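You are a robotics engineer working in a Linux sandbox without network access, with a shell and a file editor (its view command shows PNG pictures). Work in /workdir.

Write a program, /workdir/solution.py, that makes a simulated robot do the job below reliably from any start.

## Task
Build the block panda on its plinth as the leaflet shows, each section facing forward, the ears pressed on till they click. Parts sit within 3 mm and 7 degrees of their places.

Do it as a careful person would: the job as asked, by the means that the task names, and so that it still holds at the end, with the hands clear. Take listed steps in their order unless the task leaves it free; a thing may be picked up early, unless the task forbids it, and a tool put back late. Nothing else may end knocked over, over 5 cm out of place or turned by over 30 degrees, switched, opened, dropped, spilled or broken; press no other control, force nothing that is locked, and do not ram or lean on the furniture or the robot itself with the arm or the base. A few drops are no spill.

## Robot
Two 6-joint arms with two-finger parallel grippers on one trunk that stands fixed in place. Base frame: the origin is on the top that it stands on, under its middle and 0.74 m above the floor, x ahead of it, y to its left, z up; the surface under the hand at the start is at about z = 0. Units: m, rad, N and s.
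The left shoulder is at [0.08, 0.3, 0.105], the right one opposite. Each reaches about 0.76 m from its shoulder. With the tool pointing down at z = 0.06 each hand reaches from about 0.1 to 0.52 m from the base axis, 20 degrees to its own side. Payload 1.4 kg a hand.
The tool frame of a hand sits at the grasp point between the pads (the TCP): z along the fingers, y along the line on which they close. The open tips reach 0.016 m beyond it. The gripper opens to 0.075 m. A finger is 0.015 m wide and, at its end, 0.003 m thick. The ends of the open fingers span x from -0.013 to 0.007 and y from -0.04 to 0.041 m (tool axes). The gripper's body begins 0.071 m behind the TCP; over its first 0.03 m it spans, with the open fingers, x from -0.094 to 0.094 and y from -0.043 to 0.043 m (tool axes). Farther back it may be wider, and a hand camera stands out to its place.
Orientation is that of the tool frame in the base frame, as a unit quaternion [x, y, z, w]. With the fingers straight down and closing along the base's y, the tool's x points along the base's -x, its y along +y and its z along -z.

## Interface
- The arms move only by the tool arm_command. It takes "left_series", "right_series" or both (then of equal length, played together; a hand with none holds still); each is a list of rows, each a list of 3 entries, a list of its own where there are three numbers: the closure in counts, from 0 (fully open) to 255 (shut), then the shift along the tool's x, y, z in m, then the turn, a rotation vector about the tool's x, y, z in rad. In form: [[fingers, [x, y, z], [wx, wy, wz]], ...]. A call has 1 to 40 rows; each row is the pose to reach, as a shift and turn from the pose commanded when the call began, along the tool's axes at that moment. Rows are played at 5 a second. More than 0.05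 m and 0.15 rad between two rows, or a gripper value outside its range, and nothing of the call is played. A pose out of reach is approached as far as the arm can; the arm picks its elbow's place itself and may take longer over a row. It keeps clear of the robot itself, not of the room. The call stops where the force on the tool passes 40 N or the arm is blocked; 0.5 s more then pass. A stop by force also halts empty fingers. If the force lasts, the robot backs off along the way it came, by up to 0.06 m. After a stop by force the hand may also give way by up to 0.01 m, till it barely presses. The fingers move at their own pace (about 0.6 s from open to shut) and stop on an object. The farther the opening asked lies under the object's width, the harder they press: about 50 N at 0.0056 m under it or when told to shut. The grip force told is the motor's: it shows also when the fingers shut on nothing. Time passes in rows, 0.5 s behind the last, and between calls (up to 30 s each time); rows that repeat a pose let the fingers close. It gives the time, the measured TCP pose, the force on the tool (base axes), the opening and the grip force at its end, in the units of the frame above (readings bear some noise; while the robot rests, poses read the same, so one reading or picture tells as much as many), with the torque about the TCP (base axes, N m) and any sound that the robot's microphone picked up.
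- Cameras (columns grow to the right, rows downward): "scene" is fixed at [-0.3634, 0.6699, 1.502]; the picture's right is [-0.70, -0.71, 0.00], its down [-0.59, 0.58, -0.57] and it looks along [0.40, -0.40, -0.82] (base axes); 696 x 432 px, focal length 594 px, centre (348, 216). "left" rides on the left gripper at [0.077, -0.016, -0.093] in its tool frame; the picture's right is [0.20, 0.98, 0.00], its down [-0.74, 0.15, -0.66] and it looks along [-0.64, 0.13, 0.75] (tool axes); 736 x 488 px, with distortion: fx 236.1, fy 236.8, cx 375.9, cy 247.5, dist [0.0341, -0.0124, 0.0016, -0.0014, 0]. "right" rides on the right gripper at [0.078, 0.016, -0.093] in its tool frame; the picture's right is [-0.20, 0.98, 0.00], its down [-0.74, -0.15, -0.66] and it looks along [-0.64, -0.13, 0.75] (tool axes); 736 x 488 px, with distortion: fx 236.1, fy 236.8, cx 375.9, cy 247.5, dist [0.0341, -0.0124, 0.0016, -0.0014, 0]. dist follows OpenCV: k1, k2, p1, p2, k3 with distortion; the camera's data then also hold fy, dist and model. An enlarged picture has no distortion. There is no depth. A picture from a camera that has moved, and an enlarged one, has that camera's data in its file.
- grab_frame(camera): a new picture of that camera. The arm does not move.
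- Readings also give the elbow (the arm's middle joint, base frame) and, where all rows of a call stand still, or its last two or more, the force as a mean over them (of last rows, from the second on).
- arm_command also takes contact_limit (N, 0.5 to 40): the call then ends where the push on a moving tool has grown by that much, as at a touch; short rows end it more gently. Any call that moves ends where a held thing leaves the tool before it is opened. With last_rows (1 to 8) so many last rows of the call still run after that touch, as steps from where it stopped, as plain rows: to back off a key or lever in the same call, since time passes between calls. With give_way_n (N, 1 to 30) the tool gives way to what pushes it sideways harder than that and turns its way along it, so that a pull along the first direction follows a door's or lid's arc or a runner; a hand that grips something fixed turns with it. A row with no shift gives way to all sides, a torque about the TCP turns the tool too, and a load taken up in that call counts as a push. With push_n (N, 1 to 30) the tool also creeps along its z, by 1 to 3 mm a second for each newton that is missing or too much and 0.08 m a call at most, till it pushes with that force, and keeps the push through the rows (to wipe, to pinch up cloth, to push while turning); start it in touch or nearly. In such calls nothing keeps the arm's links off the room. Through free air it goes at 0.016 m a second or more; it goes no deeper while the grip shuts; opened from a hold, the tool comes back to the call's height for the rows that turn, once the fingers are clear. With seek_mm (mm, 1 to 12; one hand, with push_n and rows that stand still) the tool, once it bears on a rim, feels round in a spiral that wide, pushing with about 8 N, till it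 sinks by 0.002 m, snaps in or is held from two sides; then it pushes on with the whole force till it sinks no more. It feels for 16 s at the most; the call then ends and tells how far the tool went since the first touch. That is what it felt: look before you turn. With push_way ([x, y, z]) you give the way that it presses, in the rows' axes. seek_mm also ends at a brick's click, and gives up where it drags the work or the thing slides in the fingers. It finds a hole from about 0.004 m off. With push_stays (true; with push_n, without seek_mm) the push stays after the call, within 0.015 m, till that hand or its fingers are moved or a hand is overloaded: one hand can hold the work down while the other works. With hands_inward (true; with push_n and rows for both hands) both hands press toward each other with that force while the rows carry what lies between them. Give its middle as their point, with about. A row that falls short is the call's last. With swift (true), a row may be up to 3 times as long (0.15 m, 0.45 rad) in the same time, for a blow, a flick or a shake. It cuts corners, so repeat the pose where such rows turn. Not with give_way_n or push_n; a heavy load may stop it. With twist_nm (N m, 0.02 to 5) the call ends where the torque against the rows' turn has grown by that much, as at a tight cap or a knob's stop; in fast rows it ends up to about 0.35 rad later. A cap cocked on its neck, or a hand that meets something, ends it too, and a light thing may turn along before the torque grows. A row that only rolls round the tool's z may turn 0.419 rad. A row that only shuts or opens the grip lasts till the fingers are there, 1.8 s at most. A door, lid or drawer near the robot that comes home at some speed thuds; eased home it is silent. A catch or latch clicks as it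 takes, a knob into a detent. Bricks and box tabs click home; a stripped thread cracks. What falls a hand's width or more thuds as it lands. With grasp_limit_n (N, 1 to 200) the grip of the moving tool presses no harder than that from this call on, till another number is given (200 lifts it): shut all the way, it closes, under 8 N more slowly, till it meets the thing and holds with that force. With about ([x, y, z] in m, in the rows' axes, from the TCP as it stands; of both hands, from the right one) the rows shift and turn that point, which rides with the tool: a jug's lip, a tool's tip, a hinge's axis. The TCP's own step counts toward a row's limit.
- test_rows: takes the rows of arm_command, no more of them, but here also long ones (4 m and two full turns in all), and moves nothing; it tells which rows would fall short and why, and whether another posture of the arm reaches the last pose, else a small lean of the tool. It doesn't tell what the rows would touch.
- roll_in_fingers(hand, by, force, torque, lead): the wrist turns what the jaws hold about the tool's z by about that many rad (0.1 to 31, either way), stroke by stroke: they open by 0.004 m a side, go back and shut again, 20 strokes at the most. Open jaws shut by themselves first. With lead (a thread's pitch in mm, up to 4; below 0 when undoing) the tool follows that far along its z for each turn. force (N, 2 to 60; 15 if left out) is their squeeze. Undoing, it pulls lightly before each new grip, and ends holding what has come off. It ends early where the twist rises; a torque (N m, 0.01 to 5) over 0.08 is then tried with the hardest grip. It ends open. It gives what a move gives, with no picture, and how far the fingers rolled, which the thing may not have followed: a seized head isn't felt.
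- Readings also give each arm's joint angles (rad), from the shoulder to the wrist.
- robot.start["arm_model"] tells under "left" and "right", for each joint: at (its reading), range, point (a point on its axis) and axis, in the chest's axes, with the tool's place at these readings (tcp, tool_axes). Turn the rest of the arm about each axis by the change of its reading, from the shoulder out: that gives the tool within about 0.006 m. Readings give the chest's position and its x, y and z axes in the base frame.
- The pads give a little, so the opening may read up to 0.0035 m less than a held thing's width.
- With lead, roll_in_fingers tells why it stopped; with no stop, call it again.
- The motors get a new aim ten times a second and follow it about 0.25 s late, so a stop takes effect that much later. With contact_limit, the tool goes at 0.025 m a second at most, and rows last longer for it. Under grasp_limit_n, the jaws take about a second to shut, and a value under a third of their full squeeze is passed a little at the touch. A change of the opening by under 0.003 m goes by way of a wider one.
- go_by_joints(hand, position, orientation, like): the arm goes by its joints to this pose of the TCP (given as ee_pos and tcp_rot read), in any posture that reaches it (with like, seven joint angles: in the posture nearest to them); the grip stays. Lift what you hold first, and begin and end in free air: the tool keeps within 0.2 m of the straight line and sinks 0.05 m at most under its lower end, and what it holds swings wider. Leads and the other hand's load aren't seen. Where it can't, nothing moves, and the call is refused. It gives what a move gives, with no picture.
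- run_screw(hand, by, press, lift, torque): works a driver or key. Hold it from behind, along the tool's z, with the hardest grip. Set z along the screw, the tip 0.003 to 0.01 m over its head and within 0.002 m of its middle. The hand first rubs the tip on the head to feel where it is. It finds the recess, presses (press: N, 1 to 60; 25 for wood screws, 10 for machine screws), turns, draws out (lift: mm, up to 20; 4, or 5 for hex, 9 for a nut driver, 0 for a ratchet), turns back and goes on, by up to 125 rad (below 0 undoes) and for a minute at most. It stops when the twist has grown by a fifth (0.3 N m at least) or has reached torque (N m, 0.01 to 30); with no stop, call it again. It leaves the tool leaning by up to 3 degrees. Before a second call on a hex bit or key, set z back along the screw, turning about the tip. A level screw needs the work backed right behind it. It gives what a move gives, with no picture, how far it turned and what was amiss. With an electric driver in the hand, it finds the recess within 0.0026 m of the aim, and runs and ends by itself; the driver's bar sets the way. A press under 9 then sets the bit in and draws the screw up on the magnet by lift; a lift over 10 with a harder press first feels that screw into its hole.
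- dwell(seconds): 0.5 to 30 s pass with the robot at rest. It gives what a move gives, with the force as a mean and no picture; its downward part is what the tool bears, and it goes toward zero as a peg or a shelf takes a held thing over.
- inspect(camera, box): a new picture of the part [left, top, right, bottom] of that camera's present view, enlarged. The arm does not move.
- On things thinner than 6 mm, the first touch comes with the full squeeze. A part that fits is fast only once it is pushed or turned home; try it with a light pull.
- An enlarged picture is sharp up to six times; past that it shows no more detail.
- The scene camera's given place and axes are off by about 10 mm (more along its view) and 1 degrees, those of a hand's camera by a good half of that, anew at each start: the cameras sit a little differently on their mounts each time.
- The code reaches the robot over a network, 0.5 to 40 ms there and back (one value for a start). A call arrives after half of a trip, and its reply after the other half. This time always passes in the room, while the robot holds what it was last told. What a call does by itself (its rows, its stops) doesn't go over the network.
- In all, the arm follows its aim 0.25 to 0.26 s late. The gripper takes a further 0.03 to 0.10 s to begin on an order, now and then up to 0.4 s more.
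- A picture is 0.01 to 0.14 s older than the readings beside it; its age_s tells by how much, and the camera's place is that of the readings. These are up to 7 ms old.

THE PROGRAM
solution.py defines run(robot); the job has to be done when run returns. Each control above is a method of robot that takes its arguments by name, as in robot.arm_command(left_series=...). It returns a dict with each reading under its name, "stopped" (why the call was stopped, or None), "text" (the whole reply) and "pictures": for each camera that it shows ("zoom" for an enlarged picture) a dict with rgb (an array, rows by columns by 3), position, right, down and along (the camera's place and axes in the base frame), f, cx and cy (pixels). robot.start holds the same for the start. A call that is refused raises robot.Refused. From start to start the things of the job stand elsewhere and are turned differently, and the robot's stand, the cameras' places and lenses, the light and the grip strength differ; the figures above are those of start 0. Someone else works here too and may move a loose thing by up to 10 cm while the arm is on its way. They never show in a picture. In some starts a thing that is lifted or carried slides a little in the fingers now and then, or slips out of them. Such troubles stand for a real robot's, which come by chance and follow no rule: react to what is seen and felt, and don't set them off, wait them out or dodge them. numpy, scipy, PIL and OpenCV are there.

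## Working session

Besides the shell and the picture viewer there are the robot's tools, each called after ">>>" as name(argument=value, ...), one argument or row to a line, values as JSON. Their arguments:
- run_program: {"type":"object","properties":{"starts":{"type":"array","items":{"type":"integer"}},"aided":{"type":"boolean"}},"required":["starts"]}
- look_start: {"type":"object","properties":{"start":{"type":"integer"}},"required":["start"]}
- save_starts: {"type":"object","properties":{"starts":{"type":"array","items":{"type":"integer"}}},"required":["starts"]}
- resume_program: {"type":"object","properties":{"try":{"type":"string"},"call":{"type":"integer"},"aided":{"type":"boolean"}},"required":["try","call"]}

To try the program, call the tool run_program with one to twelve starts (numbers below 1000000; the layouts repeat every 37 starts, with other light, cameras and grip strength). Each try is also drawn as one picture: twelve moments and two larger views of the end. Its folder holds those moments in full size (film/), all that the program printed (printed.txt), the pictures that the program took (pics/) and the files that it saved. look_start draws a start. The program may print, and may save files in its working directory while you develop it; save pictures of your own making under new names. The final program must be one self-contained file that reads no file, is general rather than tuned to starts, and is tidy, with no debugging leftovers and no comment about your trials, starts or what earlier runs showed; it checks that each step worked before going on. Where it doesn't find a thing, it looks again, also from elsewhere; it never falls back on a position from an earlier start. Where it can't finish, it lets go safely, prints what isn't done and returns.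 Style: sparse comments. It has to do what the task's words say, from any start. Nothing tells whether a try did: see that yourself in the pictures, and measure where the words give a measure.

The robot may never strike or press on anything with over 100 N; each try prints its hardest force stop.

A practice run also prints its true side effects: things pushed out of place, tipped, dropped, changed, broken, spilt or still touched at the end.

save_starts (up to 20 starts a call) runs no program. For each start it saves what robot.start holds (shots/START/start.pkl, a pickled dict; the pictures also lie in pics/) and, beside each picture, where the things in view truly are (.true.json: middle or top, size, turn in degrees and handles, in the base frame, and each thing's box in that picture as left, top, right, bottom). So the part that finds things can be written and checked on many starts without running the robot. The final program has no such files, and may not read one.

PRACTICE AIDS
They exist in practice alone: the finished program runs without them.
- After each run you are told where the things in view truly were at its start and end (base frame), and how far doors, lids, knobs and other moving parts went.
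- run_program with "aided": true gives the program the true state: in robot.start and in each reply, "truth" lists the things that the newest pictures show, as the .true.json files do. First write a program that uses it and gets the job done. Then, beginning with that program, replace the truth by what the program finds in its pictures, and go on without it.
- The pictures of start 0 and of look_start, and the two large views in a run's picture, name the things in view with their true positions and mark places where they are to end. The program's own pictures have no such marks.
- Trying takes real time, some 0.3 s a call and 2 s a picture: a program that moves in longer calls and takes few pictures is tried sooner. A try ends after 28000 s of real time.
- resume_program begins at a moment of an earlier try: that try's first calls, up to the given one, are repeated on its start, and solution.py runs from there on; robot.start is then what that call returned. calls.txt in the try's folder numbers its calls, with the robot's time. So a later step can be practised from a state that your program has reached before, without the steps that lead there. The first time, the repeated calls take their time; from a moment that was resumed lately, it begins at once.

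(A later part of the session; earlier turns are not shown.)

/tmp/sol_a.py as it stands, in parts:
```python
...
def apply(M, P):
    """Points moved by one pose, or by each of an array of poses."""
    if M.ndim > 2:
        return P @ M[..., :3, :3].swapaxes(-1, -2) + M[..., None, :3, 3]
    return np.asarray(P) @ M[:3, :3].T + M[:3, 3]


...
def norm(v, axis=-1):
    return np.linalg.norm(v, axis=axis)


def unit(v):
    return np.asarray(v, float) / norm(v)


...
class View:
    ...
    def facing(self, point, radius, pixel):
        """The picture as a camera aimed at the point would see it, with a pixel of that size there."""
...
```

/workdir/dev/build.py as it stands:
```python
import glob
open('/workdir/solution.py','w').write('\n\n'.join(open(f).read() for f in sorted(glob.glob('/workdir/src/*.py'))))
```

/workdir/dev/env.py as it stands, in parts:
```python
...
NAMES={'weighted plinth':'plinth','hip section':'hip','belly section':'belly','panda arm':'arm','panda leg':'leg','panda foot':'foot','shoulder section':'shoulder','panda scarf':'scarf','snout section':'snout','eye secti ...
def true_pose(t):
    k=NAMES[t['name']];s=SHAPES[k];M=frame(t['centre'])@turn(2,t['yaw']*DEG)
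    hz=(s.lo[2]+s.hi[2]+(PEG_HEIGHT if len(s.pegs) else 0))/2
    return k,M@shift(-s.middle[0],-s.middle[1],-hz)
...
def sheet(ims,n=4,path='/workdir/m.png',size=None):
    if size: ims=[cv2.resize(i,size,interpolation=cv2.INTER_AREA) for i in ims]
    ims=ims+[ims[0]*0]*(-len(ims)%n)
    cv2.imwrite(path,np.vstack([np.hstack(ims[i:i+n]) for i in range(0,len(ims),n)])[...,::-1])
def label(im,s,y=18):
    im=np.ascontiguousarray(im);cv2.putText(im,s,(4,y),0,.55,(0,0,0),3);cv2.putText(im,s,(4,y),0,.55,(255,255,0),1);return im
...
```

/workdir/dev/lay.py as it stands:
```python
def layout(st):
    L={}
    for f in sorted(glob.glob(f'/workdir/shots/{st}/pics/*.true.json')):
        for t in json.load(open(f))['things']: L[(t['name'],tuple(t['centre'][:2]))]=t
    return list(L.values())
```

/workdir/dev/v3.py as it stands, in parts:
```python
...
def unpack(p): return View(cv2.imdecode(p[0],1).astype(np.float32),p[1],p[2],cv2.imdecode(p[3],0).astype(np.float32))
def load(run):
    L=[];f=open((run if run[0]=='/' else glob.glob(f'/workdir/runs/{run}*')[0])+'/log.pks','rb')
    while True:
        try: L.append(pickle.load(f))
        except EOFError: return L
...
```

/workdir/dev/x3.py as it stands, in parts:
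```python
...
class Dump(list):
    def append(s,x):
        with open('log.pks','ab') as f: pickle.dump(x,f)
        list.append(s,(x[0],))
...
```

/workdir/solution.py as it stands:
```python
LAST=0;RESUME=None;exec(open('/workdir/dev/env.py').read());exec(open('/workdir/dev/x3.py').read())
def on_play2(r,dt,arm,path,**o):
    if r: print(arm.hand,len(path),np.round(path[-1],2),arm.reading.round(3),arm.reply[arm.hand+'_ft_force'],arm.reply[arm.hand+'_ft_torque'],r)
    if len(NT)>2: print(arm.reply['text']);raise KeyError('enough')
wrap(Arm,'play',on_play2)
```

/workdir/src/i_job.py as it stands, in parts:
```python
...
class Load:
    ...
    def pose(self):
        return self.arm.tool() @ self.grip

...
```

```bash
cd /workdir; cat dev/launch.py; cp dev/launch.py solution.py; cat dev/x3.py; (python dev/t12.py 1 3 7 10 13 16 4 5 2>&1 | head -20)
```

```text
LAST=15;RESUME=None;exec(open('/workdir/dev/env.py').read());exec(open('/workdir/dev/x3.py').read())
_run=run
exec(open('/workdir/dev/x2.py').read().split("def ru"+"n(")[0])
class Dump(list):
    def append(s,x):
        with open('log.pks','ab') as f: pickle.dump(x,f)
        list.append(s,(x[0],))
LOG=Dump()
def pack(v): return (cv2.imencode('.jpg',np.clip(v.rgb,0,255).astype(np.uint8),[1,98,cv2.IMWRITE_JPEG_SAMPLING_FACTOR,cv2.IMWRITE_JPEG_SAMPLING_FACTOR_444])[1],v.K,v.pose.copy(),cv2.imencode('.png',np.uint8(v.valid>.5))[1])
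class Counted:
    def __init__(s,r): s.r=r;s.n=0;s.start=r.start;s.Refused=r.Refused
    def __getattr__(s,k):
        def f(**a): s.n+=1;return getattr(s.r,k)(**a)
        return f
def on_play(r,dt,arm,path,**o):
    R=arm.reply;say('  play',arm.hand[0],len(path),{k:np.round(v,1).tolist() for k,v in o.items()} or '','err',fmt(offset(arm.tool(path[-1]),arm.tool())).round(1),'F',np.round(R[arm.hand+'_ft_force']),'gap %.1f'%(arm.gap/MM),'STOP '+r[:70] if r else '',{k:v for k,v in R.items() if k not in KEYS and 'so far' not in k and 'allow' not in k and 'mean f' not in k and 'stopped' not in k} or '')
wrap(Arm,'play',on_play)
wrap(Job,'see_stack',lambda r,dt,job,arm,thing,n,first=False: say(' see %.1fs'%dt,thing.kind,fmt(offset(HERE,inv(r[1])@r[0])).round(1),'own',fmt(offset(job.room.place(n),r[1]))[[0,1,2,5]].round(1)))
_refit=refit
def refit(view,rigid,others,starts,*a):
    p=rigid.pose;t=time.time();r=_refit(view,rigid,others,starts,*a)
    LOG.append(('refit',pack(view),[(kind_of(s),M) for s,M in rigid.placed()+others],len(rigid.bodies),p,rigid.pose,rigid.belief));say('  refit %d %.1fs'%(len(LOG)-1,time.time()-t),kind_of(rigid.bodies[0][0]),np.round(r[:3],2),fmt(offset(p,rigid.pose)).round(1))
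    return r
wrap(Planner,'next_move',lambda p,dt,*a: say('PLAN %.1fs'%dt,p and (p.thing.kind,p.arm.hand,p.final,CARES.index(p.care),round(p.hold['width']/MM),'tilt',round(tilt_of(p.thing.pose@p.hold['pose'])/DEG),round(tilt_of(p.goal@p.hold['pose'])/DEG))))
wrap(Job,'take',lambda r,dt,job,p: say(' grip',fmt(offset(inv(p.hold['pose']),job.load.grip))))
wrap(Sight,'admit',lambda r,dt,s,arm,g,lead: say('ADMIT',g.kind,r.middle().round(3),round(min(lead,1e6)),'' if r.upright() else 'TIPPED'))
NT=[]
Trouble.__init__=lambda s,m: (Exception.__init__(s,m),say('TROUBLE',m),NT.append(m))[0]
def save(job):
    r=job.room;st=dict(call=ROBOT.n,things=[(t.kind,t.pose,t.step,t.lead,t.looks) for t in r.things],room=(r.mat,r.leaflet,r.floor),arms=[(a.offsets,a.mount,a.gains,a.counts,a.K,a.size) for a in job.arms],wanted=job.sight.wanted)
    pickle.dump(st,open('state%d.pkl'%ROBOT.n,'wb'));say('STATE call',ROBOT.n,'built',len(r.built()),'t',round(job.arms[0].reply['time']),round(job.arms[1].reply['time']))
def restore(S):
    st=pickle.load(open(RESUME,'rb'));r=S.room
    for k,p,s,l,n in st['things']:
        t=Thing(k,p);t.step,t.lead,t.looks=s,l,n;r.things.append(t)
        if k=='plinth': r.plinth=t
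    r.mat,r.leaflet,r.floor=st['room'];S.wanted=st['wanted'];S.learning=False;ROBOT.n=st['call']
    for a,x in zip(S.arms,st['arms']): a.offsets,a.mount,a.gains,a.counts,a.K,a.size=x;a.take_in(a.reply)
_adv=Job.advance
def advance(job,n):
    save(job)
    if n>LAST or len(NT)>30: raise KeyError('last')
    return _adv(job,n)
Job.advance=advance
if RESUME: Sight.survey=restore
else: wrap(Sight,'survey',lambda r,dt,S: (compare(S.room),print('survey views',sum(l[0]=='frame' for l in LOG),'real %.0f'%dt)))
def run(robot):
    global KEYS,ROBOT
    open('detail.txt','w');open('log.pks','w');t0=time.time();KEYS=set(robot.start)|{'stopped'};ROBOT=Counted(robot)
    if RESUME:
        d=pickle.load(open('/workdir/shots/0/start.pkl','rb'));ROBOT.start=dict(robot.start,pictures=d['pictures'])
    try: _run(ROBOT)
    except Exception: traceback.print_exc(limit=-4,file=sys.stdout)
    print('real %.0f'%(time.time()-t0),'calls',ROBOT.n)
    T='truth' in robot.start and robot.grab_frame(camera='scene').get('truth')
    if T: pickle.dump(T,open('end.pkl','wb'));print(judge(T))
def judge(T):
    T=[true_pose(t) for t in T if t['name'] in NAMES];P=next(M for k,M in T if k=='plinth');got={0:P};out=[]
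    for n,s in enumerate(STEPS[1:],1):
        C=[M@W for k,M in T if k==s.kind for W in [HERE]+[HALF_TURN]*(k in SYMMETRIC)]
        if not C or s.base not in got: out.append(s.kind+' ?');continue
        M=got[n]=min(C,key=lambda M:apart(P@s.place,M));a=offset(P@s.place,M);b=offset(got[s.base]@inv(STEPS[s.base].place)@s.place,M)
        out.append('%s %.1f/%.0f (%.1f/%.0f)'%(s.kind[:3],norm(a[:3])/MM,abs(a[5])/DEG,norm(b[:3])/MM,abs(b[5])/DEG))
    return ' '.join(out)
wrap(Arm,'may_reach',lambda r,dt,arm,q: dt>.05 and say('  reach',arm.hand[0],r))
_rec=Job.recover
def recover(job,t):
    if not isinstance(t,Trouble): NT.append(t);traceback.print_exception(t,limit=-3,file=sys.stdout)
    if len(NT)>30: raise KeyError('last')
    return _rec(job,t)
Job.recover=recover

_aj=align_jointly
def align_jointly(views,rigids,b):
    LOG.append(('joint',[pack(v) for v in views],[(kind_of(r.bodies[0][0]),r.pose) for r in rigids]));_aj(views,rigids,b)
    say('JOINT',len(LOG)-1,[(v.pose[:3,3].round(2)) for v in views])
def on_audit(r,dt,S):
    P=S.room.plinth.pose;say('AUDIT %.0fs'%dt,' | '.join('%s %.1f,%.1f,%.1f,%.1f'%(t.kind[:2],*fmt(offset(STEPS[n].place,inv(P)@t.pose))[[0,1,2,5]]) for n,t in sorted(S.room.built().items())))
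    print('audit',' '.join('%.1f'%(x[0]/MM) for x in r))
wrap(Sight,'audit',on_audit)
_fin=Job.finish
def finish(job): save(job);return _fin(job)
Job.finish=finish
wrap(Job,'see_offer',lambda r,dt,job,taker,doubt: say(' offer',fmt(offset(job.load.pose(),job.load.thing.pose)).round(1)))
wrap(Planner,'handover',lambda p,dt,*a: p and say(' handover %.1fs'%dt,p.arm.hand,p.goal[:3,3].round(2),'z1',(p.goal@p.hold['pose'])[:3,2].round(2),'z2',(p.goal@p.sequel.hold['pose'])[:3,2].round(2)))
 3 l23 l23 l23 r23l23 l23 l23 l23 none l12 l23 l13 l22 l23 l23 l22l23 7.2
 7 l23 l22 l23 l23 l23 l21l23 l23 l23 l12 l22 l12 l22 r22l23 l33 l23l23 8.8
10 l23 l23 l22 l23 l23 l21l23 l23 l22 l13 l22 **l13l13 *r23l23 r22l23 l22 l23 11.5
13 l23 l22 l23 l13l13 l23 l23l23 l23 none l12 *r23l23 l13l23 l23 r22l23 l22l23 l22l23 18.6
16 l23 **r23l23 l23 l23 l23 l22l23 l23 l23 l13 none l12 l23 l23 l32 l13 8.2
 4 l23 r23 l23 r23r23 r23 r23 l23 r23 l22 r22 r22 r22r23 r23 r23 r22 6.9
 5 r23 r23 r24 r33 r23 r22 **r23r23 none l22 r22 r22 r23 r23r23 r23 l23r23 9.0
```

>>> run_program(
  starts=[50,45,47,53],
  aided=false,
)

```text
start 50: the program ran to its end; ended at 1051 s after 653 calls; force stops 0; side effects: none; picture: runs/028_start50/film.png
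truly, at the start (base frame, m): weighted plinth middle [0.312, 0.224, 0.022], turned -1.0 degrees; hip section middle [0.226, 0.404, 0.026], turned -72.0 degrees; belly section middle [0.39, 0.08, 0.029], turned -90.0 degrees; panda arm middle [0.484, 0.548, 0.027], turned 175.0 degrees; panda leg middle [0.425, 0.431, 0.023], turned 161.0 degrees; panda foot middle [0.16, 0.375, 0.021], turned -21.0 degrees; panda arm middle [0.323, 0.1, 0.036], turned -52.0 degrees; panda leg middle [-0.011, 0.087, 0.014], turned -80.0 degrees; shoulder section middle [0.382, 0.57, 0.026], turned 149.0 degrees; panda scarf middle [0.218, 0.089, 0.023], turned 161.0 degrees; snout section middle [0.207, 0.593, 0.026], turned -68.0 degrees; eye section middle [0.395, -0.06, 0.026], turned -90.0 degrees; head top middle [0.267, -0.037, 0.023], turned 78.0 degrees; panda ear middle [0.319, 0.335, 0.021], turned 70.0 degrees; panda ear middle [0.167, 0.189, 0.021], turned -35.0 degrees; green project board middle [0.295, 0.255, 0.007], turned -90.0 degrees
truly, at the end (base frame, m): weighted plinth middle [0.312, 0.224, 0.022], turned -1.0 degrees; hip section middle [0.314, 0.26, 0.042], turned 179.0 degrees; belly section middle [0.314, 0.256, 0.069], turned -1.0 degrees; panda arm middle [0.368, 0.251, 0.052], turned -2.0 degrees; panda leg middle [0.288, 0.202, 0.039], turned -1.0 degrees; panda foot middle [0.288, 0.185, 0.055], turned -1.0 degrees; panda arm middle [0.258, 0.253, 0.052], turned 0.0 degrees; panda leg middle [0.335, 0.2, 0.039], turned -2.0 degrees; panda foot middle [0.334, 0.185, 0.055], turned -2.0 degrees; shoulder section middle [0.314, 0.259, 0.096], turned 179.0 degrees; panda scarf middle [0.313, 0.255, 0.117], turned -1.0 degrees; snout section middle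 [0.313, 0.251, 0.138], turned -1.0 degrees; eye section middle [0.312, 0.255, 0.162], turned -1.0 degrees; head top middle [0.313, 0.255, 0.183], turned -1.0 degrees; panda ear middle [0.345, 0.259, 0.199], turned 179.0 degrees; panda ear middle [0.281, 0.26, 0.199], turned -1.0 degrees
n 16 max err [13.  14.9  3.1  0.9  0.9  2.9] bad [('foot', 'foot', [0.11, 0.45, 0.01], [-53.0, 76.0, -9.0, -0.0, -0.0, -159.0])]
survey views 21 real 324
Step 4: a part has been moved.
Step 11: a part has been moved.
Step 13: the head has slipped out of the fingers.
Step 15: the ear has slipped out of the fingers.
audit 0.0 0.7 1.1 0.4 0.2 0.1 0.3 0.2 0.7 1.6 2.2 2.7 3.1 3.7 3.7 3.8
audit 0.0 0.4 0.7 0.2 0.1 0.1 0.2 0.2 0.7 0.8 0.3 0.4 0.7 0.3 0.2 0.2
The panda is built.
real 2143 calls 653

start 45: the program ran to its end; ended at 788 s after 428 calls; force stops 0; side effects: none; picture: runs/028_start45/film.png
truly, at the start (base frame, m): weighted plinth middle [0.365, -0.045, 0.022], turned -90.0 degrees; hip section middle [0.212, 0.04, 0.026], turned 94.0 degrees; belly section middle [0.441, -0.204, 0.029], turned -130.0 degrees; panda arm middle [0.134, 0.203, 0.012], turned 39.0 degrees; panda leg middle [0.406, 0.092, 0.023], turned -89.0 degrees; panda foot middle [0.102, 0.136, 0.012], turned -110.0 degrees; panda arm middle [0.31, 0.091, 0.036], turned -140.0 degrees; panda leg middle [0.221, -0.046, 0.023], turned 40.0 degrees; panda foot middle [0.153, 0.095, 0.012], turned -19.0 degrees; shoulder section middle [0.459, 0.206, 0.026], turned 112.0 degrees; panda scarf middle [0.258, -0.258, 0.023], turned -180.0 degrees; snout section middle [0.321, 0.289, 0.026], turned -127.0 degrees; eye section middle [0.459, -0.337, 0.026], turned 100.0 degrees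; head top middle [0.34, -0.306, 0.023], turned -90.0 degrees; panda ear middle [0.251, -0.122, 0.021], turned -60.0 degrees; green project board middle [0.345, -0.045, 0.007], turned -90.0 degrees
truly, at the end (base frame, m): weighted plinth middle [0.365, -0.045, 0.022], turned -90.0 degrees; hip section middle [0.401, -0.044, 0.042], turned 90.0 degrees; belly section middle [0.397, -0.044, 0.069], turned -90.0 degrees; panda arm middle [0.393, -0.1, 0.052], turned -90.0 degrees; panda leg middle [0.343, -0.068, 0.039], turned -90.0 degrees; panda foot middle [0.327, -0.068, 0.055], turned -90.0 degrees; panda arm middle [0.393, 0.01, 0.052], turned -90.0 degrees; panda leg middle [0.343, -0.022, 0.039], turned -90.0 degrees; panda foot middle [0.327, -0.022, 0.055], turned -90.0 degrees; shoulder section middle [0.401, -0.044, 0.096], turned 91.0 degrees; panda scarf middle [0.397, -0.044, 0.117], turned -90.0 degrees; snout section middle [0.393, -0.043, 0.138], turned -90.0 degrees; eye section middle [0.397, -0.043, 0.162], turned -90.0 degrees; head top middle [0.397, -0.043, 0.183], turned -90.0 degrees; panda ear middle [0.401, -0.011, 0.199], turned -90.0 degrees; panda ear middle [0.401, -0.075, 0.199], turned -90.0 degrees
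n 16 max err [4.9 3.8 3.  0.4 1.  0.6] bad [('ear', 'snout', [0.24, 0.24, 0.02], [-88.0, -46.0, -1.0, -0.0, 0.0, -159.0]), ('arm', 'arm', [0.14, 0.2, 0.01], [28.0, 8.0, 29.0, -102.0, -63.0, 120.0])]
survey views 20 real 249
audit 0.0 0.4 0.8 0.1 0.4 0.8 0.8 1.6 1.4 0.9 1.3 1.7 1.8 1.8 1.8 1.8
The panda is built.
real 1515 calls 428

start 47: the program ran to its end; ended at 904 s after 504 calls; force stops 0; side effects: none; picture: runs/028_start47/film.png
truly, at the start (base frame, m): weighted plinth middle [0.365, 0.205, 0.022], turned -90.0 degrees; hip section middle [0.081, 0.484, 0.017], turned 65.0 degrees; belly section middle [0.136, 0.156, 0.02], turned 72.0 degrees; panda arm middle [0.369, 0.339, 0.036], turned -80.0 degrees; panda leg middle [0.223, 0.297, 0.023], turned -114.0 degrees; panda foot middle [0.288, 0.389, 0.021], turned -171.0 degrees; panda arm middle [0.245, 0.224, 0.036], turned 0.0 degrees; panda leg middle [0.133, 0.051, 0.014], turned -156.0 degrees; panda foot middle [0.443, 0.015, 0.021], turned 38.0 degrees; shoulder section middle [0.453, 0.495, 0.026], turned -90.0 degrees; panda scarf middle [0.245, -0.11, 0.023], turned -90.0 degrees; snout section middle [0.232, 0.628, 0.017], turned -180.0 degrees; eye section middle [0.535, -0.129, 0.017], turned -89.0 degrees; head top middle [0.446, -0.105, 0.023], turned 63.0 degrees; panda ear middle [0.228, 0.388, 0.021], turned 128.0 degrees; panda ear middle [0.297, -0.019, 0.021], turned 172.0 degrees
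truly, at the end (base frame, m): weighted plinth middle [0.365, 0.205, 0.022], turned -90.0 degrees; hip section middle [0.401, 0.205, 0.042], turned -90.0 degrees; belly section middle [0.398, 0.205, 0.069], turned -90.0 degrees; panda arm middle [0.393, 0.15, 0.052], turned -90.0 degrees; panda leg middle [0.342, 0.181, 0.039], turned -90.0 degrees; panda foot middle [0.326, 0.229, 0.055], turned -90.0 degrees; panda arm middle [0.393, 0.26, 0.052], turned -90.0 degrees; panda leg middle [0.342, 0.228, 0.039], turned -90.0 degrees; panda foot middle [0.326, 0.181, 0.055], turned -90.0 degrees; shoulder section middle [0.402, 0.206, 0.096], turned 90.0 degrees; panda scarf middle [0.399, 0.206, 0.117], turned -90.0 degrees; snout section middle [0.395, 0.206, 0.138], turned -91.0 degrees; eye section middle [0.398, 0.206, 0.162], turned -91.0 degrees; head top middle [0.398, 0.205, 0.183], turned -91.0 degrees; panda ear middle [0.402, 0.173, 0.199], turned 89.0 degrees; panda ear middle [0.403, 0.237, 0.199], turned -91.0 degrees
n 16 max err [11.   7.7  2.   0.6  0.8  1.5] bad []
survey views 16 real 193
Step 15: a part has been moved.
Step 15: the ear has slipped out of the fingers.
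audit 0.0 0.6 1.1 0.2 0.4 0.4 0.5 0.7 1.0 1.5 2.0 2.7 3.2 3.3 3.2 3.4
audit 0.0 0.8 1.1 0.5 0.4 0.3 0.6 0.5 1.0 1.4 1.7 1.8 1.5 1.1 1.5 0.5
The panda is built.
real 1711 calls 504

start 53: the program ran to its end; ended at 767 s after 408 calls; force stops 0; side effects: none; picture: runs/028_start53/film.png
truly, at the start (base frame, m): weighted plinth middle [0.365, 0.205, 0.022], turned -90.0 degrees; hip section middle [0.251, 0.444, 0.026], turned 99.0 degrees; belly section middle [0.548, -0.068, 0.02], turned 109.0 degrees; panda arm middle [0.12, 0.51, 0.027], turned -64.0 degrees; panda leg middle [0.416, 0.383, 0.023], turned -138.0 degrees; panda foot middle [0.313, 0.338, 0.021], turned -124.0 degrees; panda arm middle [0.22, 0.15, 0.036], turned -81.0 degrees; panda leg middle [0.399, 0.057, 0.023], turned 89.0 degrees; panda foot middle [0.135, 0.211, 0.012], turned 178.0 degrees; shoulder section middle [0.426, 0.499, 0.026], turned 92.0 degrees; panda scarf middle [0.275, -0.117, 0.023], turned -86.0 degrees; snout section middle [0.333, 0.555, 0.026], turned -157.0 degrees; eye section middle [0.445, -0.11, 0.026], turned -90.0 degrees; head top middle [0.4, -0.009, 0.023], turned -13.0 degrees; panda ear middle [0.204, 0.62, 0.012], turned -162.0 degrees; panda ear middle [0.334, 0.058, 0.021], turned 40.0 degrees
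truly, at the end (base frame, m): weighted plinth middle [0.365, 0.205, 0.022], turned -90.0 degrees; hip section middle [0.401, 0.205, 0.042], turned -90.0 degrees; belly section middle [0.397, 0.205, 0.069], turned -90.0 degrees; panda arm middle [0.393, 0.15, 0.052], turned -90.0 degrees; panda leg middle [0.342, 0.228, 0.039], turned -90.0 degrees; panda foot middle [0.326, 0.228, 0.055], turned -90.0 degrees; panda arm middle [0.393, 0.259, 0.052], turned -91.0 degrees; panda leg middle [0.343, 0.182, 0.039], turned -90.0 degrees; panda foot middle [0.327, 0.181, 0.055], turned -90.0 degrees; shoulder section middle [0.401, 0.204, 0.096], turned -90.0 degrees; panda scarf middle [0.398, 0.204, 0.117], turned -90.0 degrees; snout section middle [0.394, 0.204, 0.138], turned -90.0 degrees; eye section middle [0.399, 0.203, 0.162], turned -90.0 degrees; head top middle [0.399, 0.203, 0.183], turned -90.0 degrees; panda ear middle [0.403, 0.171, 0.199], turned 90.0 degrees; panda ear middle [0.403, 0.235, 0.199], turned 90.0 degrees
n 16 max err [9.4 4.7 1.5 0.5 0.6 1. ] bad [('scarf', 'head', [0.26, -0.12, 0.02], [-133.0, -111.0, -0.0, -1.0, 1.0, -73.0])]
survey views 17 real 210
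Step 2: a part has been moved.
audit 0.0 0.4 0.4 0.4 0.0 0.4 0.6 0.4 0.7 0.4 0.7 1.3 1.9 1.7 2.1 1.5
The panda is built.
real 1390 calls 408
```

```bash
cd /workdir; python dev/build.py; cp solution.py /tmp/sol_b.py; cat src/b_parts.py; ls runs/028_start45 | head -60; cat dev/v3.py
```

```text
# ---------------------------------------------------------------- the kit
# A part's frame: origin under the middle of its main block, -y to its front, z up.

CELL = np.array([8, 8, 6]) * MM
PEG_HEIGHT = 9 * MM
PEG_BOX = np.array([[-3, -3, 0], [3, 3, 9]]) * MM
PLINTH_SIZE, FELT = np.array([189.4, 149.3, 16]) * MM, 4.2 * MM
WHITE, BLACK, RED, YELLOW, GREY, BROWN, MAT, WOOD, OTHER = range(9)
PAINT = {'w': WHITE, 'k': BLACK, 'r': RED, 'y': YELLOW}
UNDERSIDE, GROOVE = 1, 27  # kinds of face that are modelled only roughly
WALL = 1.5 * MM
RIB = 1 * MM  # how far the ribs stand out, and half their width
SEAM = np.array([.25, -.1]) * MM  # how far a brick's underside and top are from those of its cell


class Shape:
    """Quads for drawing, and boxes for keeping clear."""

    def __init__(self):
        self.faces, self.boxes, self.pegs = [], [], []

    def add(self, quad, colour, kind, anchor, fine=None):
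        self.faces.append((quad, colour, kind, anchor, fine))

    def add_knob(self, x, y, z, rings, colour, fine=None):
        a = np.arange(13) * np.pi / 6
        loops = [np.c_[x + r * np.cos(a), y + r * np.sin(a), np.full(13, z + h)] for r, h in rings]
        at = (x, y, z + CELL[2] / 2)
        for level, (lo, hi) in enumerate(zip(loops, loops[1:])):
            for i in range(12):
                self.add([lo[i], lo[i + 1], hi[i + 1], hi[i]], colour, 18 + level * 4 + i // 3, at, fine)
        top = loops[-1]
        for i in range(5):
            self.add([top[i], top[i + 1], top[10 - i], top[11 - i]], colour, 26, at, fine)

    def add_peg(self, x, y, z):
        self.pegs.append([x * MM, y * MM, z])
        self.add_knob(x * MM, y * MM, z, [(3.5 * MM, 0), (3.5 * MM, 6.4 * MM), (2 * MM, PEG_HEIGHT)], GREY)

    def finish(self):
        self.detail = []
        for fine in (False, True):
            quads, colour, kind, anchor, _ = map(np.array, zip(*[f for f in self.faces if f[4] in (None, fine)]))
            normal = np.cross(quads[:, 2] - quads[:, 0], quads[:, 3] - quads[:, 1])
            groups, group = np.unique(colour * 32 + kind, return_inverse=True)
            self.detail.append(dict(quads=quads, normal=normal / norm(normal)[:, None], anchor=anchor,
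                                    group=group, colour=groups // 32, kind=groups % 32))
        self.boxes, self.pegs = np.array(self.boxes), np.array(self.pegs).reshape(-1, 3)
        self.lo, self.hi = self.boxes[:, 0].min(0), self.boxes[:, 1].max(0)
        self.hull = np.array([*self.boxes, *[p + PEG_BOX for p in self.pegs]])
        self.corners = np.concatenate([corners(*box) for box in self.hull])
        self.middle = (self.lo + self.hi) / 2
        self.radius = norm(self.hi - self.lo) / 2
        return self


def upright_quad(a, b, z0, z1):
    return [[*a, z0], [*b, z0], [*b, z1], [*a, z1]]


def brick_shape(blocks, pegs=(), studs_from=None):
    """Blocks are (paint, x0, x1, y0, y1, z0, z1) in cells; a later one paints over an earlier one."""
    shape, cells = Shape(), {}
    for paint, *span in blocks:
        lo, hi = np.array(span[::2], float), np.array(span[1::2], float)
        new = list(itertools.product(*[np.arange(a + .5, b) for a, b in zip(lo, hi)]))
        if any(c not in cells for c in new):
            shape.boxes.append([lo * CELL, hi * CELL])
        cells.update(dict.fromkeys(new, PAINT[paint]))
    height = max(c[2] for c in cells) + .5
    for (i, j, k), colour in cells.items():
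        x, y, z = np.array([i, j, k]) * CELL
        z0, z1 = z + np.array([-.5, .5]) * CELL[2] + SEAM * [(i, j, k - 1) not in cells, 1]
        ring = np.array([[-4, -4], [4, -4], [4, 4], [-4, 4]]) * MM + [x, y]
        if (i, j, k + 1) not in cells:
            shape.add(np.c_[ring, [z1] * 4], colour, 0, (x, y, z))
            if k + .5 < height or studs_from:
                shape.add_knob(x, y, z1, [(2.4 * MM, 0), (2.4 * MM, 1.5 * MM)], colour, True)
        if (i, j, k - 1) not in cells:
            shape.add(np.c_[ring[::-1], [z0] * 4], colour, UNDERSIDE, (x, y, z), False)
            ends = [cells.get((i + d, j, k)) != colour for d in (-1, 1, 1, -1)]
            groove = ring - np.sign(ring - [x, y]) * np.c_[ends, [1] * 4] * WALL
            shape.add(np.c_[groove[::-1], [z0] * 4], colour, GROOVE, (x, y, z), True)
            for n in np.flatnonzero([ends[0], 1, ends[2], 1]):
                shape.add(np.c_[[ring[n], ring[n - 1], groove[n - 1], groove[n]], [z0] * 4], colour, UNDERSIDE, (x, y, z), True)
        for side, (di, dj) in enumerate([(0, -1), (1, 0), (0, 1), (-1, 0)]):
            def bare(n):
                return cells.get((i, j, n)) == colour and (i + di, j + dj, n) not in cells
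            if not bare(k) or bare(k - 1):
                continue
            run = next(n for n in itertools.count(1) if not bare(k + n))
            top = z1 + (run - 1) * CELL[2]
            a, out, along = ring[side], np.array([di, dj]), np.array([-dj, di])
            shape.add(upright_quad(a, a + along * CELL[0], z0, top), colour, 2 + side, (x, y, z), False)
            line = [(0, 0)]
            for c in (2 * MM, 6 * MM):
                line += [(c - RIB, 0), (c - RIB, RIB), (c + RIB, RIB), (c + RIB, 0)]
            line = [a + along * u + out * v for u, v in line + [(CELL[0], 0)]]
            for n, (p, q) in enumerate(zip(line, line[1:])):
                at = (x + di * CELL[0], y + dj * CELL[1], z)
                shape.add(upright_quad(p, q, z0, top), colour, 2 + side + 4 * (n % 4), at, True)
            for tooth in (line[1:5], line[5:9]):
                shape.add(np.c_[tooth, [top] * 4], colour, 0, at, True)
                shape.add(np.c_[tooth[::-1], [z0] * 4], colour, UNDERSIDE, at, True)
    for x, y in pegs:
        shape.add_peg(x, y, height * CELL[2])
    return shape.finish()


def plinth_shape(pegs):
    shape = Shape()
    w, d, h = PLINTH_SIZE / [2, 2, 1]
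    ring = np.array([[-w, -d], [w, -d], [w, d], [-w, d]])
    shape.boxes.append([[-w, -d, -h], [w, d, 0]])
    shape.add(np.c_[ring, [0] * 4], BROWN, 0, (9, 9, 0))
    for side in range(4):
        a, b = ring[side - 1], ring[side]
        shape.add(upright_quad(a, b, FELT - h, 0), BROWN, 2 + side, (9, 9, 0))
        shape.add(upright_quad(a * .99, b * .99, -h, FELT - h), BLACK, 2 + side, (99, 99, 0))
    for x, y in pegs:
        shape.add_peg(x, y, 0)
    return shape.finish()


def slab(paint, w, d, z0, z1):
    """A layer of w by d cells without its four corner cells."""
    return [(paint, -w / 2, w / 2, 1 - d / 2, d / 2 - 1, z0, z1), (paint, 1 - w / 2, w / 2 - 1, -d / 2, d / 2, z0, z1)]


def mirrored(*blocks):
    return [b for c, x0, x1, *rest in blocks for b in ((c, x0, x1, *rest), (c, -x1, -x0, *rest))]


PEG_PAIR = [(-20, 0), (20, 0)]
SHAPES = {
    'plinth': plinth_shape([(-20, 36), (20, 36), (-55, 40), (55, 40), (-55, 16), (55, 16),
                            (-27.2, -7), (-19.2, -23), (19.2, -7), (27.2, -23)]),
    'hip': brick_shape(slab('w', 10, 5, 0, 4), PEG_PAIR),
    'belly': brick_shape(slab('w', 10, 5, 0, 5) + [('w', -3, 3, -3.5, -2.5, 0, 4), ('y', -1, 1, -3.5, -2.5, 2, 4)],
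                         PEG_PAIR),
    'arm': brick_shape([('k', -1.5, 1.5, -1, 3, 0, 9), ('k', -1.5, 1.5, -3, -1, 0, 3)]
                       + mirrored(('w', .5, 1.5, -3, -2, 0, 1))),
    'leg': brick_shape([('k', -2, 2, -3.5, 3.5, 0, 3)], [(-4, -16), (4, -16)]),
    'foot': brick_shape([('k', -2, 2, -1.5, 1.5, 0, 4), ('w', -1, 1, -1.5, -.5, 1, 3)], studs_from=True),
    'shoulder': brick_shape(slab('k', 16, 5, 0, 2) + slab('k', 14, 5, 2, 3) + slab('k', 12, 5, 3, 4), PEG_PAIR),
    'scarf': brick_shape(slab('r', 10, 5, 0, 3) + [('r', 1, 3, -3.5, -2.5, 0, 3)], PEG_PAIR),
    'snout': brick_shape(slab('w', 10, 6, 0, 1) + slab('w', 12, 6, 1, 4) + [
        ('w', -2, 2, -4, -3, 0, 4), ('k', -1, 1, -4, -3, 3, 4), ('r', -1, 1, -4, -3, 1, 2)], [(-28, -4), (28, -4)]),
    'eyes': brick_shape(slab('w', 12, 6, 0, 4) + mirrored(
        ('k', 1, 3, -3, -2, 1, 4), ('k', 2, 4, -3, -2, 0, 3), ('w', 2, 3, -3, -2, 2, 3)), [(-20, -12), (20, -12)]),
    'head': brick_shape(slab('w', 12, 6, 0, 3) + [('y', -1, 1, -3, -2, 2, 3)],
                        [(-36, 4), (-28, 4), (28, 4), (36, 4)]),
    'ear': brick_shape([('k', -2, 2, -1.5, 1.5, 0, 3), ('k', -1, 1, -1.5, 1.5, 3, 4)], studs_from=True),
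}

Step = collections.namedtuple('Step', 'kind place base aside')


def step(kind, x, y, z, base, aside=(0, 0)):
    return Step(kind, shift(x * MM, y * MM, z * MM), base, np.array([*aside, 0]) * MM)


# The leaflet: the place on the plinth's top, the step that it rests on, and the side from which it comes.
STEPS = [step('plinth', 0, 0, 0, None), step('hip', 0, 36, 0, 0), step('belly', 0, 36, 24, 1),
         step('arm', -55, 28, 0, 0, (-10, 0)), step('arm', 55, 28, 0, 0, (10, 0)),
         step('leg', -23.2, -23, 0, 0, (0, -10)), step('leg', 23.2, -23, 0, 0, (0, -10)),
         step('foot', -23.2, -39, 18, 5), step('foot', 23.2, -39, 18, 6),
         step('shoulder', 0, 36, 54, 2), step('scarf', 0, 36, 78, 9), step('snout', 0, 32, 96, 10),
         step('eyes', 0, 32, 120, 11), step('head', 0, 32, 144, 12),
         step('ear', -32, 36, 162, 13), step('ear', 32, 36, 162, 13)]
SHOULDER, HEAD = 9, 13
HALF_TURN = turn(2, np.pi)
SYMMETRIC = ('hip', 'shoulder', 'ear')
calls.txt
detail.txt
film
film.png
log.pks
pics
printed.txt
solution.py
state102.pkl
state120.pkl
state143.pkl
state207.pkl
state226.pkl
state243.pkl
state261.pkl
state280.pkl
state299.pkl
state317.pkl
state336.pkl
state353.pkl
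state374.pkl
state393.pkl
state408.pkl
state423.pkl
state81.pkl
exec(open('/workdir/dev/env.py').read())
def unpack(p): return View(cv2.imdecode(p[0],1).astype(np.float32),p[1],p[2],cv2.imdecode(p[3],0).astype(np.float32))
def load(run):
    L=[];f=open((run if run[0]=='/' else glob.glob(f'/workdir/runs/{run}*')[0])+'/log.pks','rb')
    while True:
        try: L.append(pickle.load(f))
        except EOFError: return L
if sys.argv[0].endswith('v3.py'):
  L=load(sys.argv[1]);ims=[];sz=int(sys.argv[2])
  for n in [int(a) for a in sys.argv[3:]]:
    l=L[abs(n)];v=unpack(l[1]);v.rgb*=(.6+.4*v.valid[...,None]);k=sz/v.size[0];v=v.scaled(k) 
    B=[(SHAPES[k],M) for k,M in l[2]] if l[0]=='refit' else [(SHAPES[g[1]],g[2]) for g in l[5][:1]] if l[0]=='guess' else [(SHAPES[k],M) for k,M in l[4]]
    o=overlay(v,B if n>=0 and B else [(SHAPES['ear'],shift(z=-9))],False)
    ims.append(label(cv2.resize(o,(sz,sz*o.shape[0]//o.shape[1])),f'{n}'))
  h=max(len(i) for i in ims);sheet([np.pad(i,((0,h-len(i)),(0,0),(0,0))) for i in ims],min(len(ims),max(1,1500//sz)))
```

View /workdir/runs/028_start45/film.png

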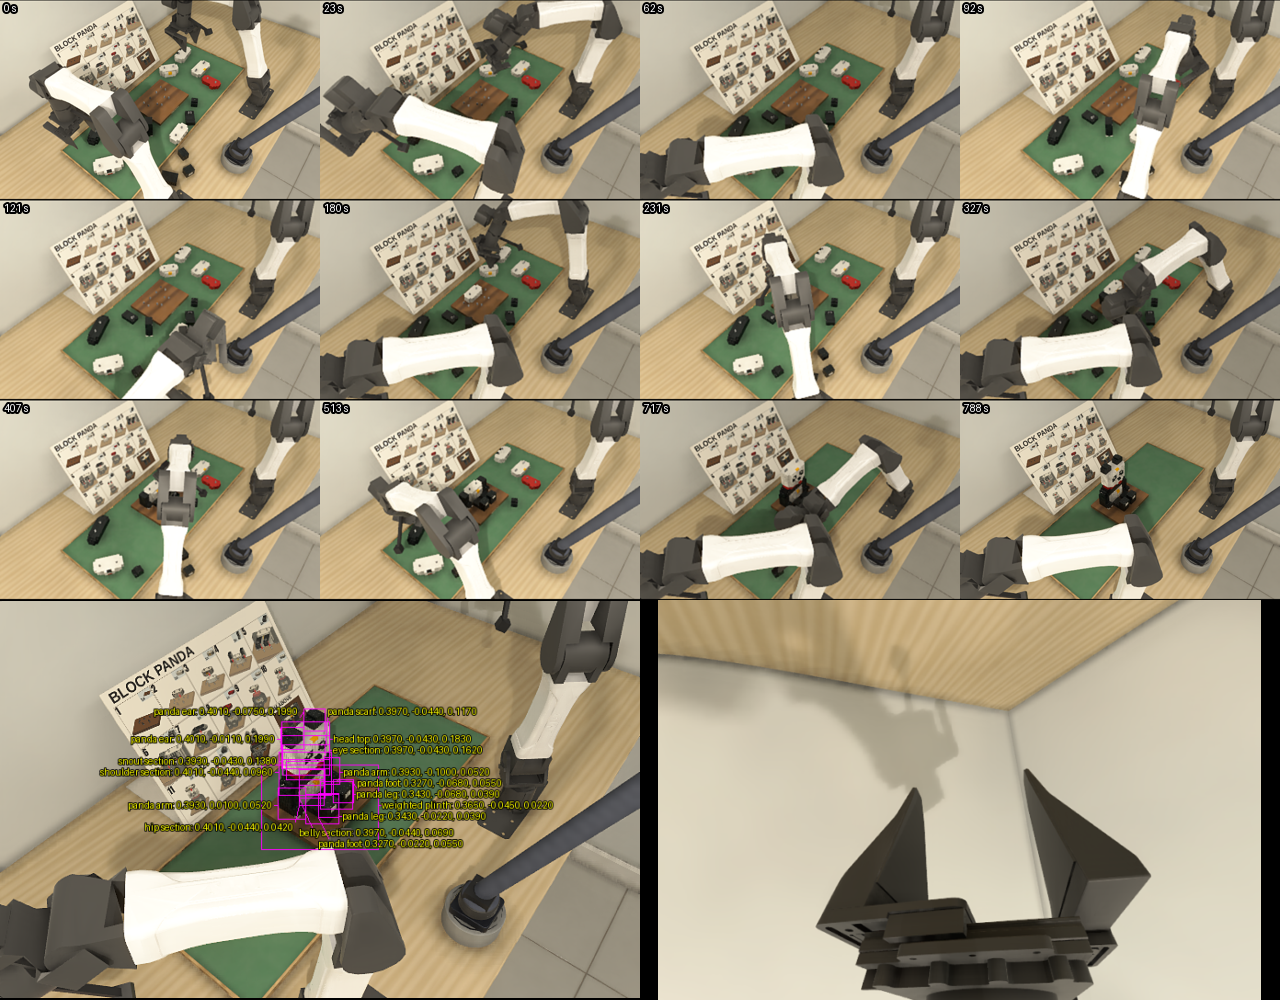

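```bash
cd /workdir; cat > dev/v7.py <<'EOF'
exec(open('/workdir/dev/v3.py').read().split("if sys.argv")[0])
exec(open('/workdir/dev/lay.py').read())
out={}
for run in sorted(glob.glob('/workdir/runs/02[2-8]_*')):
    if not os.path.exists(run+'/log.pks'): continue
    st=int(run.split('start')[1])%37
    if st>19: continue
    T=[true_pose(t) for t in layout(st) if t['name'] in NAMES]
    for l in load(run):
        if l[0]=='guess' and l[5]:
            g=l[5][0];k,M=g[1],g[2]
        elif l[0]=='refit' and l[3]==1: k,M=l[2][0]
        else: continue
        if k not in SYMMETRIC or M[2,2]<.9: continue
        t=[P for kk,P in T if kk==k and norm(P[:2,3]-M[:2,3])<.015 and M[2,3]<.02 and abs(P[:3,0]@M[:3,0])>.98]
        if not t: continue
        v=unpack(l[1]);e=v.pose[:3,3]-M[:3,3];c=unit(e)@t[0][:3,1]
        if abs(c)>.5: out.setdefault((k,c>0),[]).append((abs(c)/norm(e),run[-12:],v.facing(apply(M,SHAPES[k].middle),SHAPES[k].radius*1.1,SHAPES[k].radius*2.2/370)))
ims=[]
for k in SYMMETRIC:
    for side in (False,True):
        L=sorted(out.get((k,side),[]),key=lambda x:-x[0]);seen=set();n=0
        for s,r,v in L:
            if r in seen or n==2: continue
            seen.add(r);n+=1;ims.append(label(cv2.resize(((np.clip(v.rgb,0,255)/255)**(.55 if k!='hip' else 1.3)*255).astype(np.uint8),(370,370)),f'{k} {"back" if side else "front"} {r[-7:]}'))
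        ims+=[np.zeros((370,370,3),np.uint8)]*(2-n)
sheet(ims,4)
EOF
python dev/v7.py 2>&1 | tail -5
```

```text
(no output)
```

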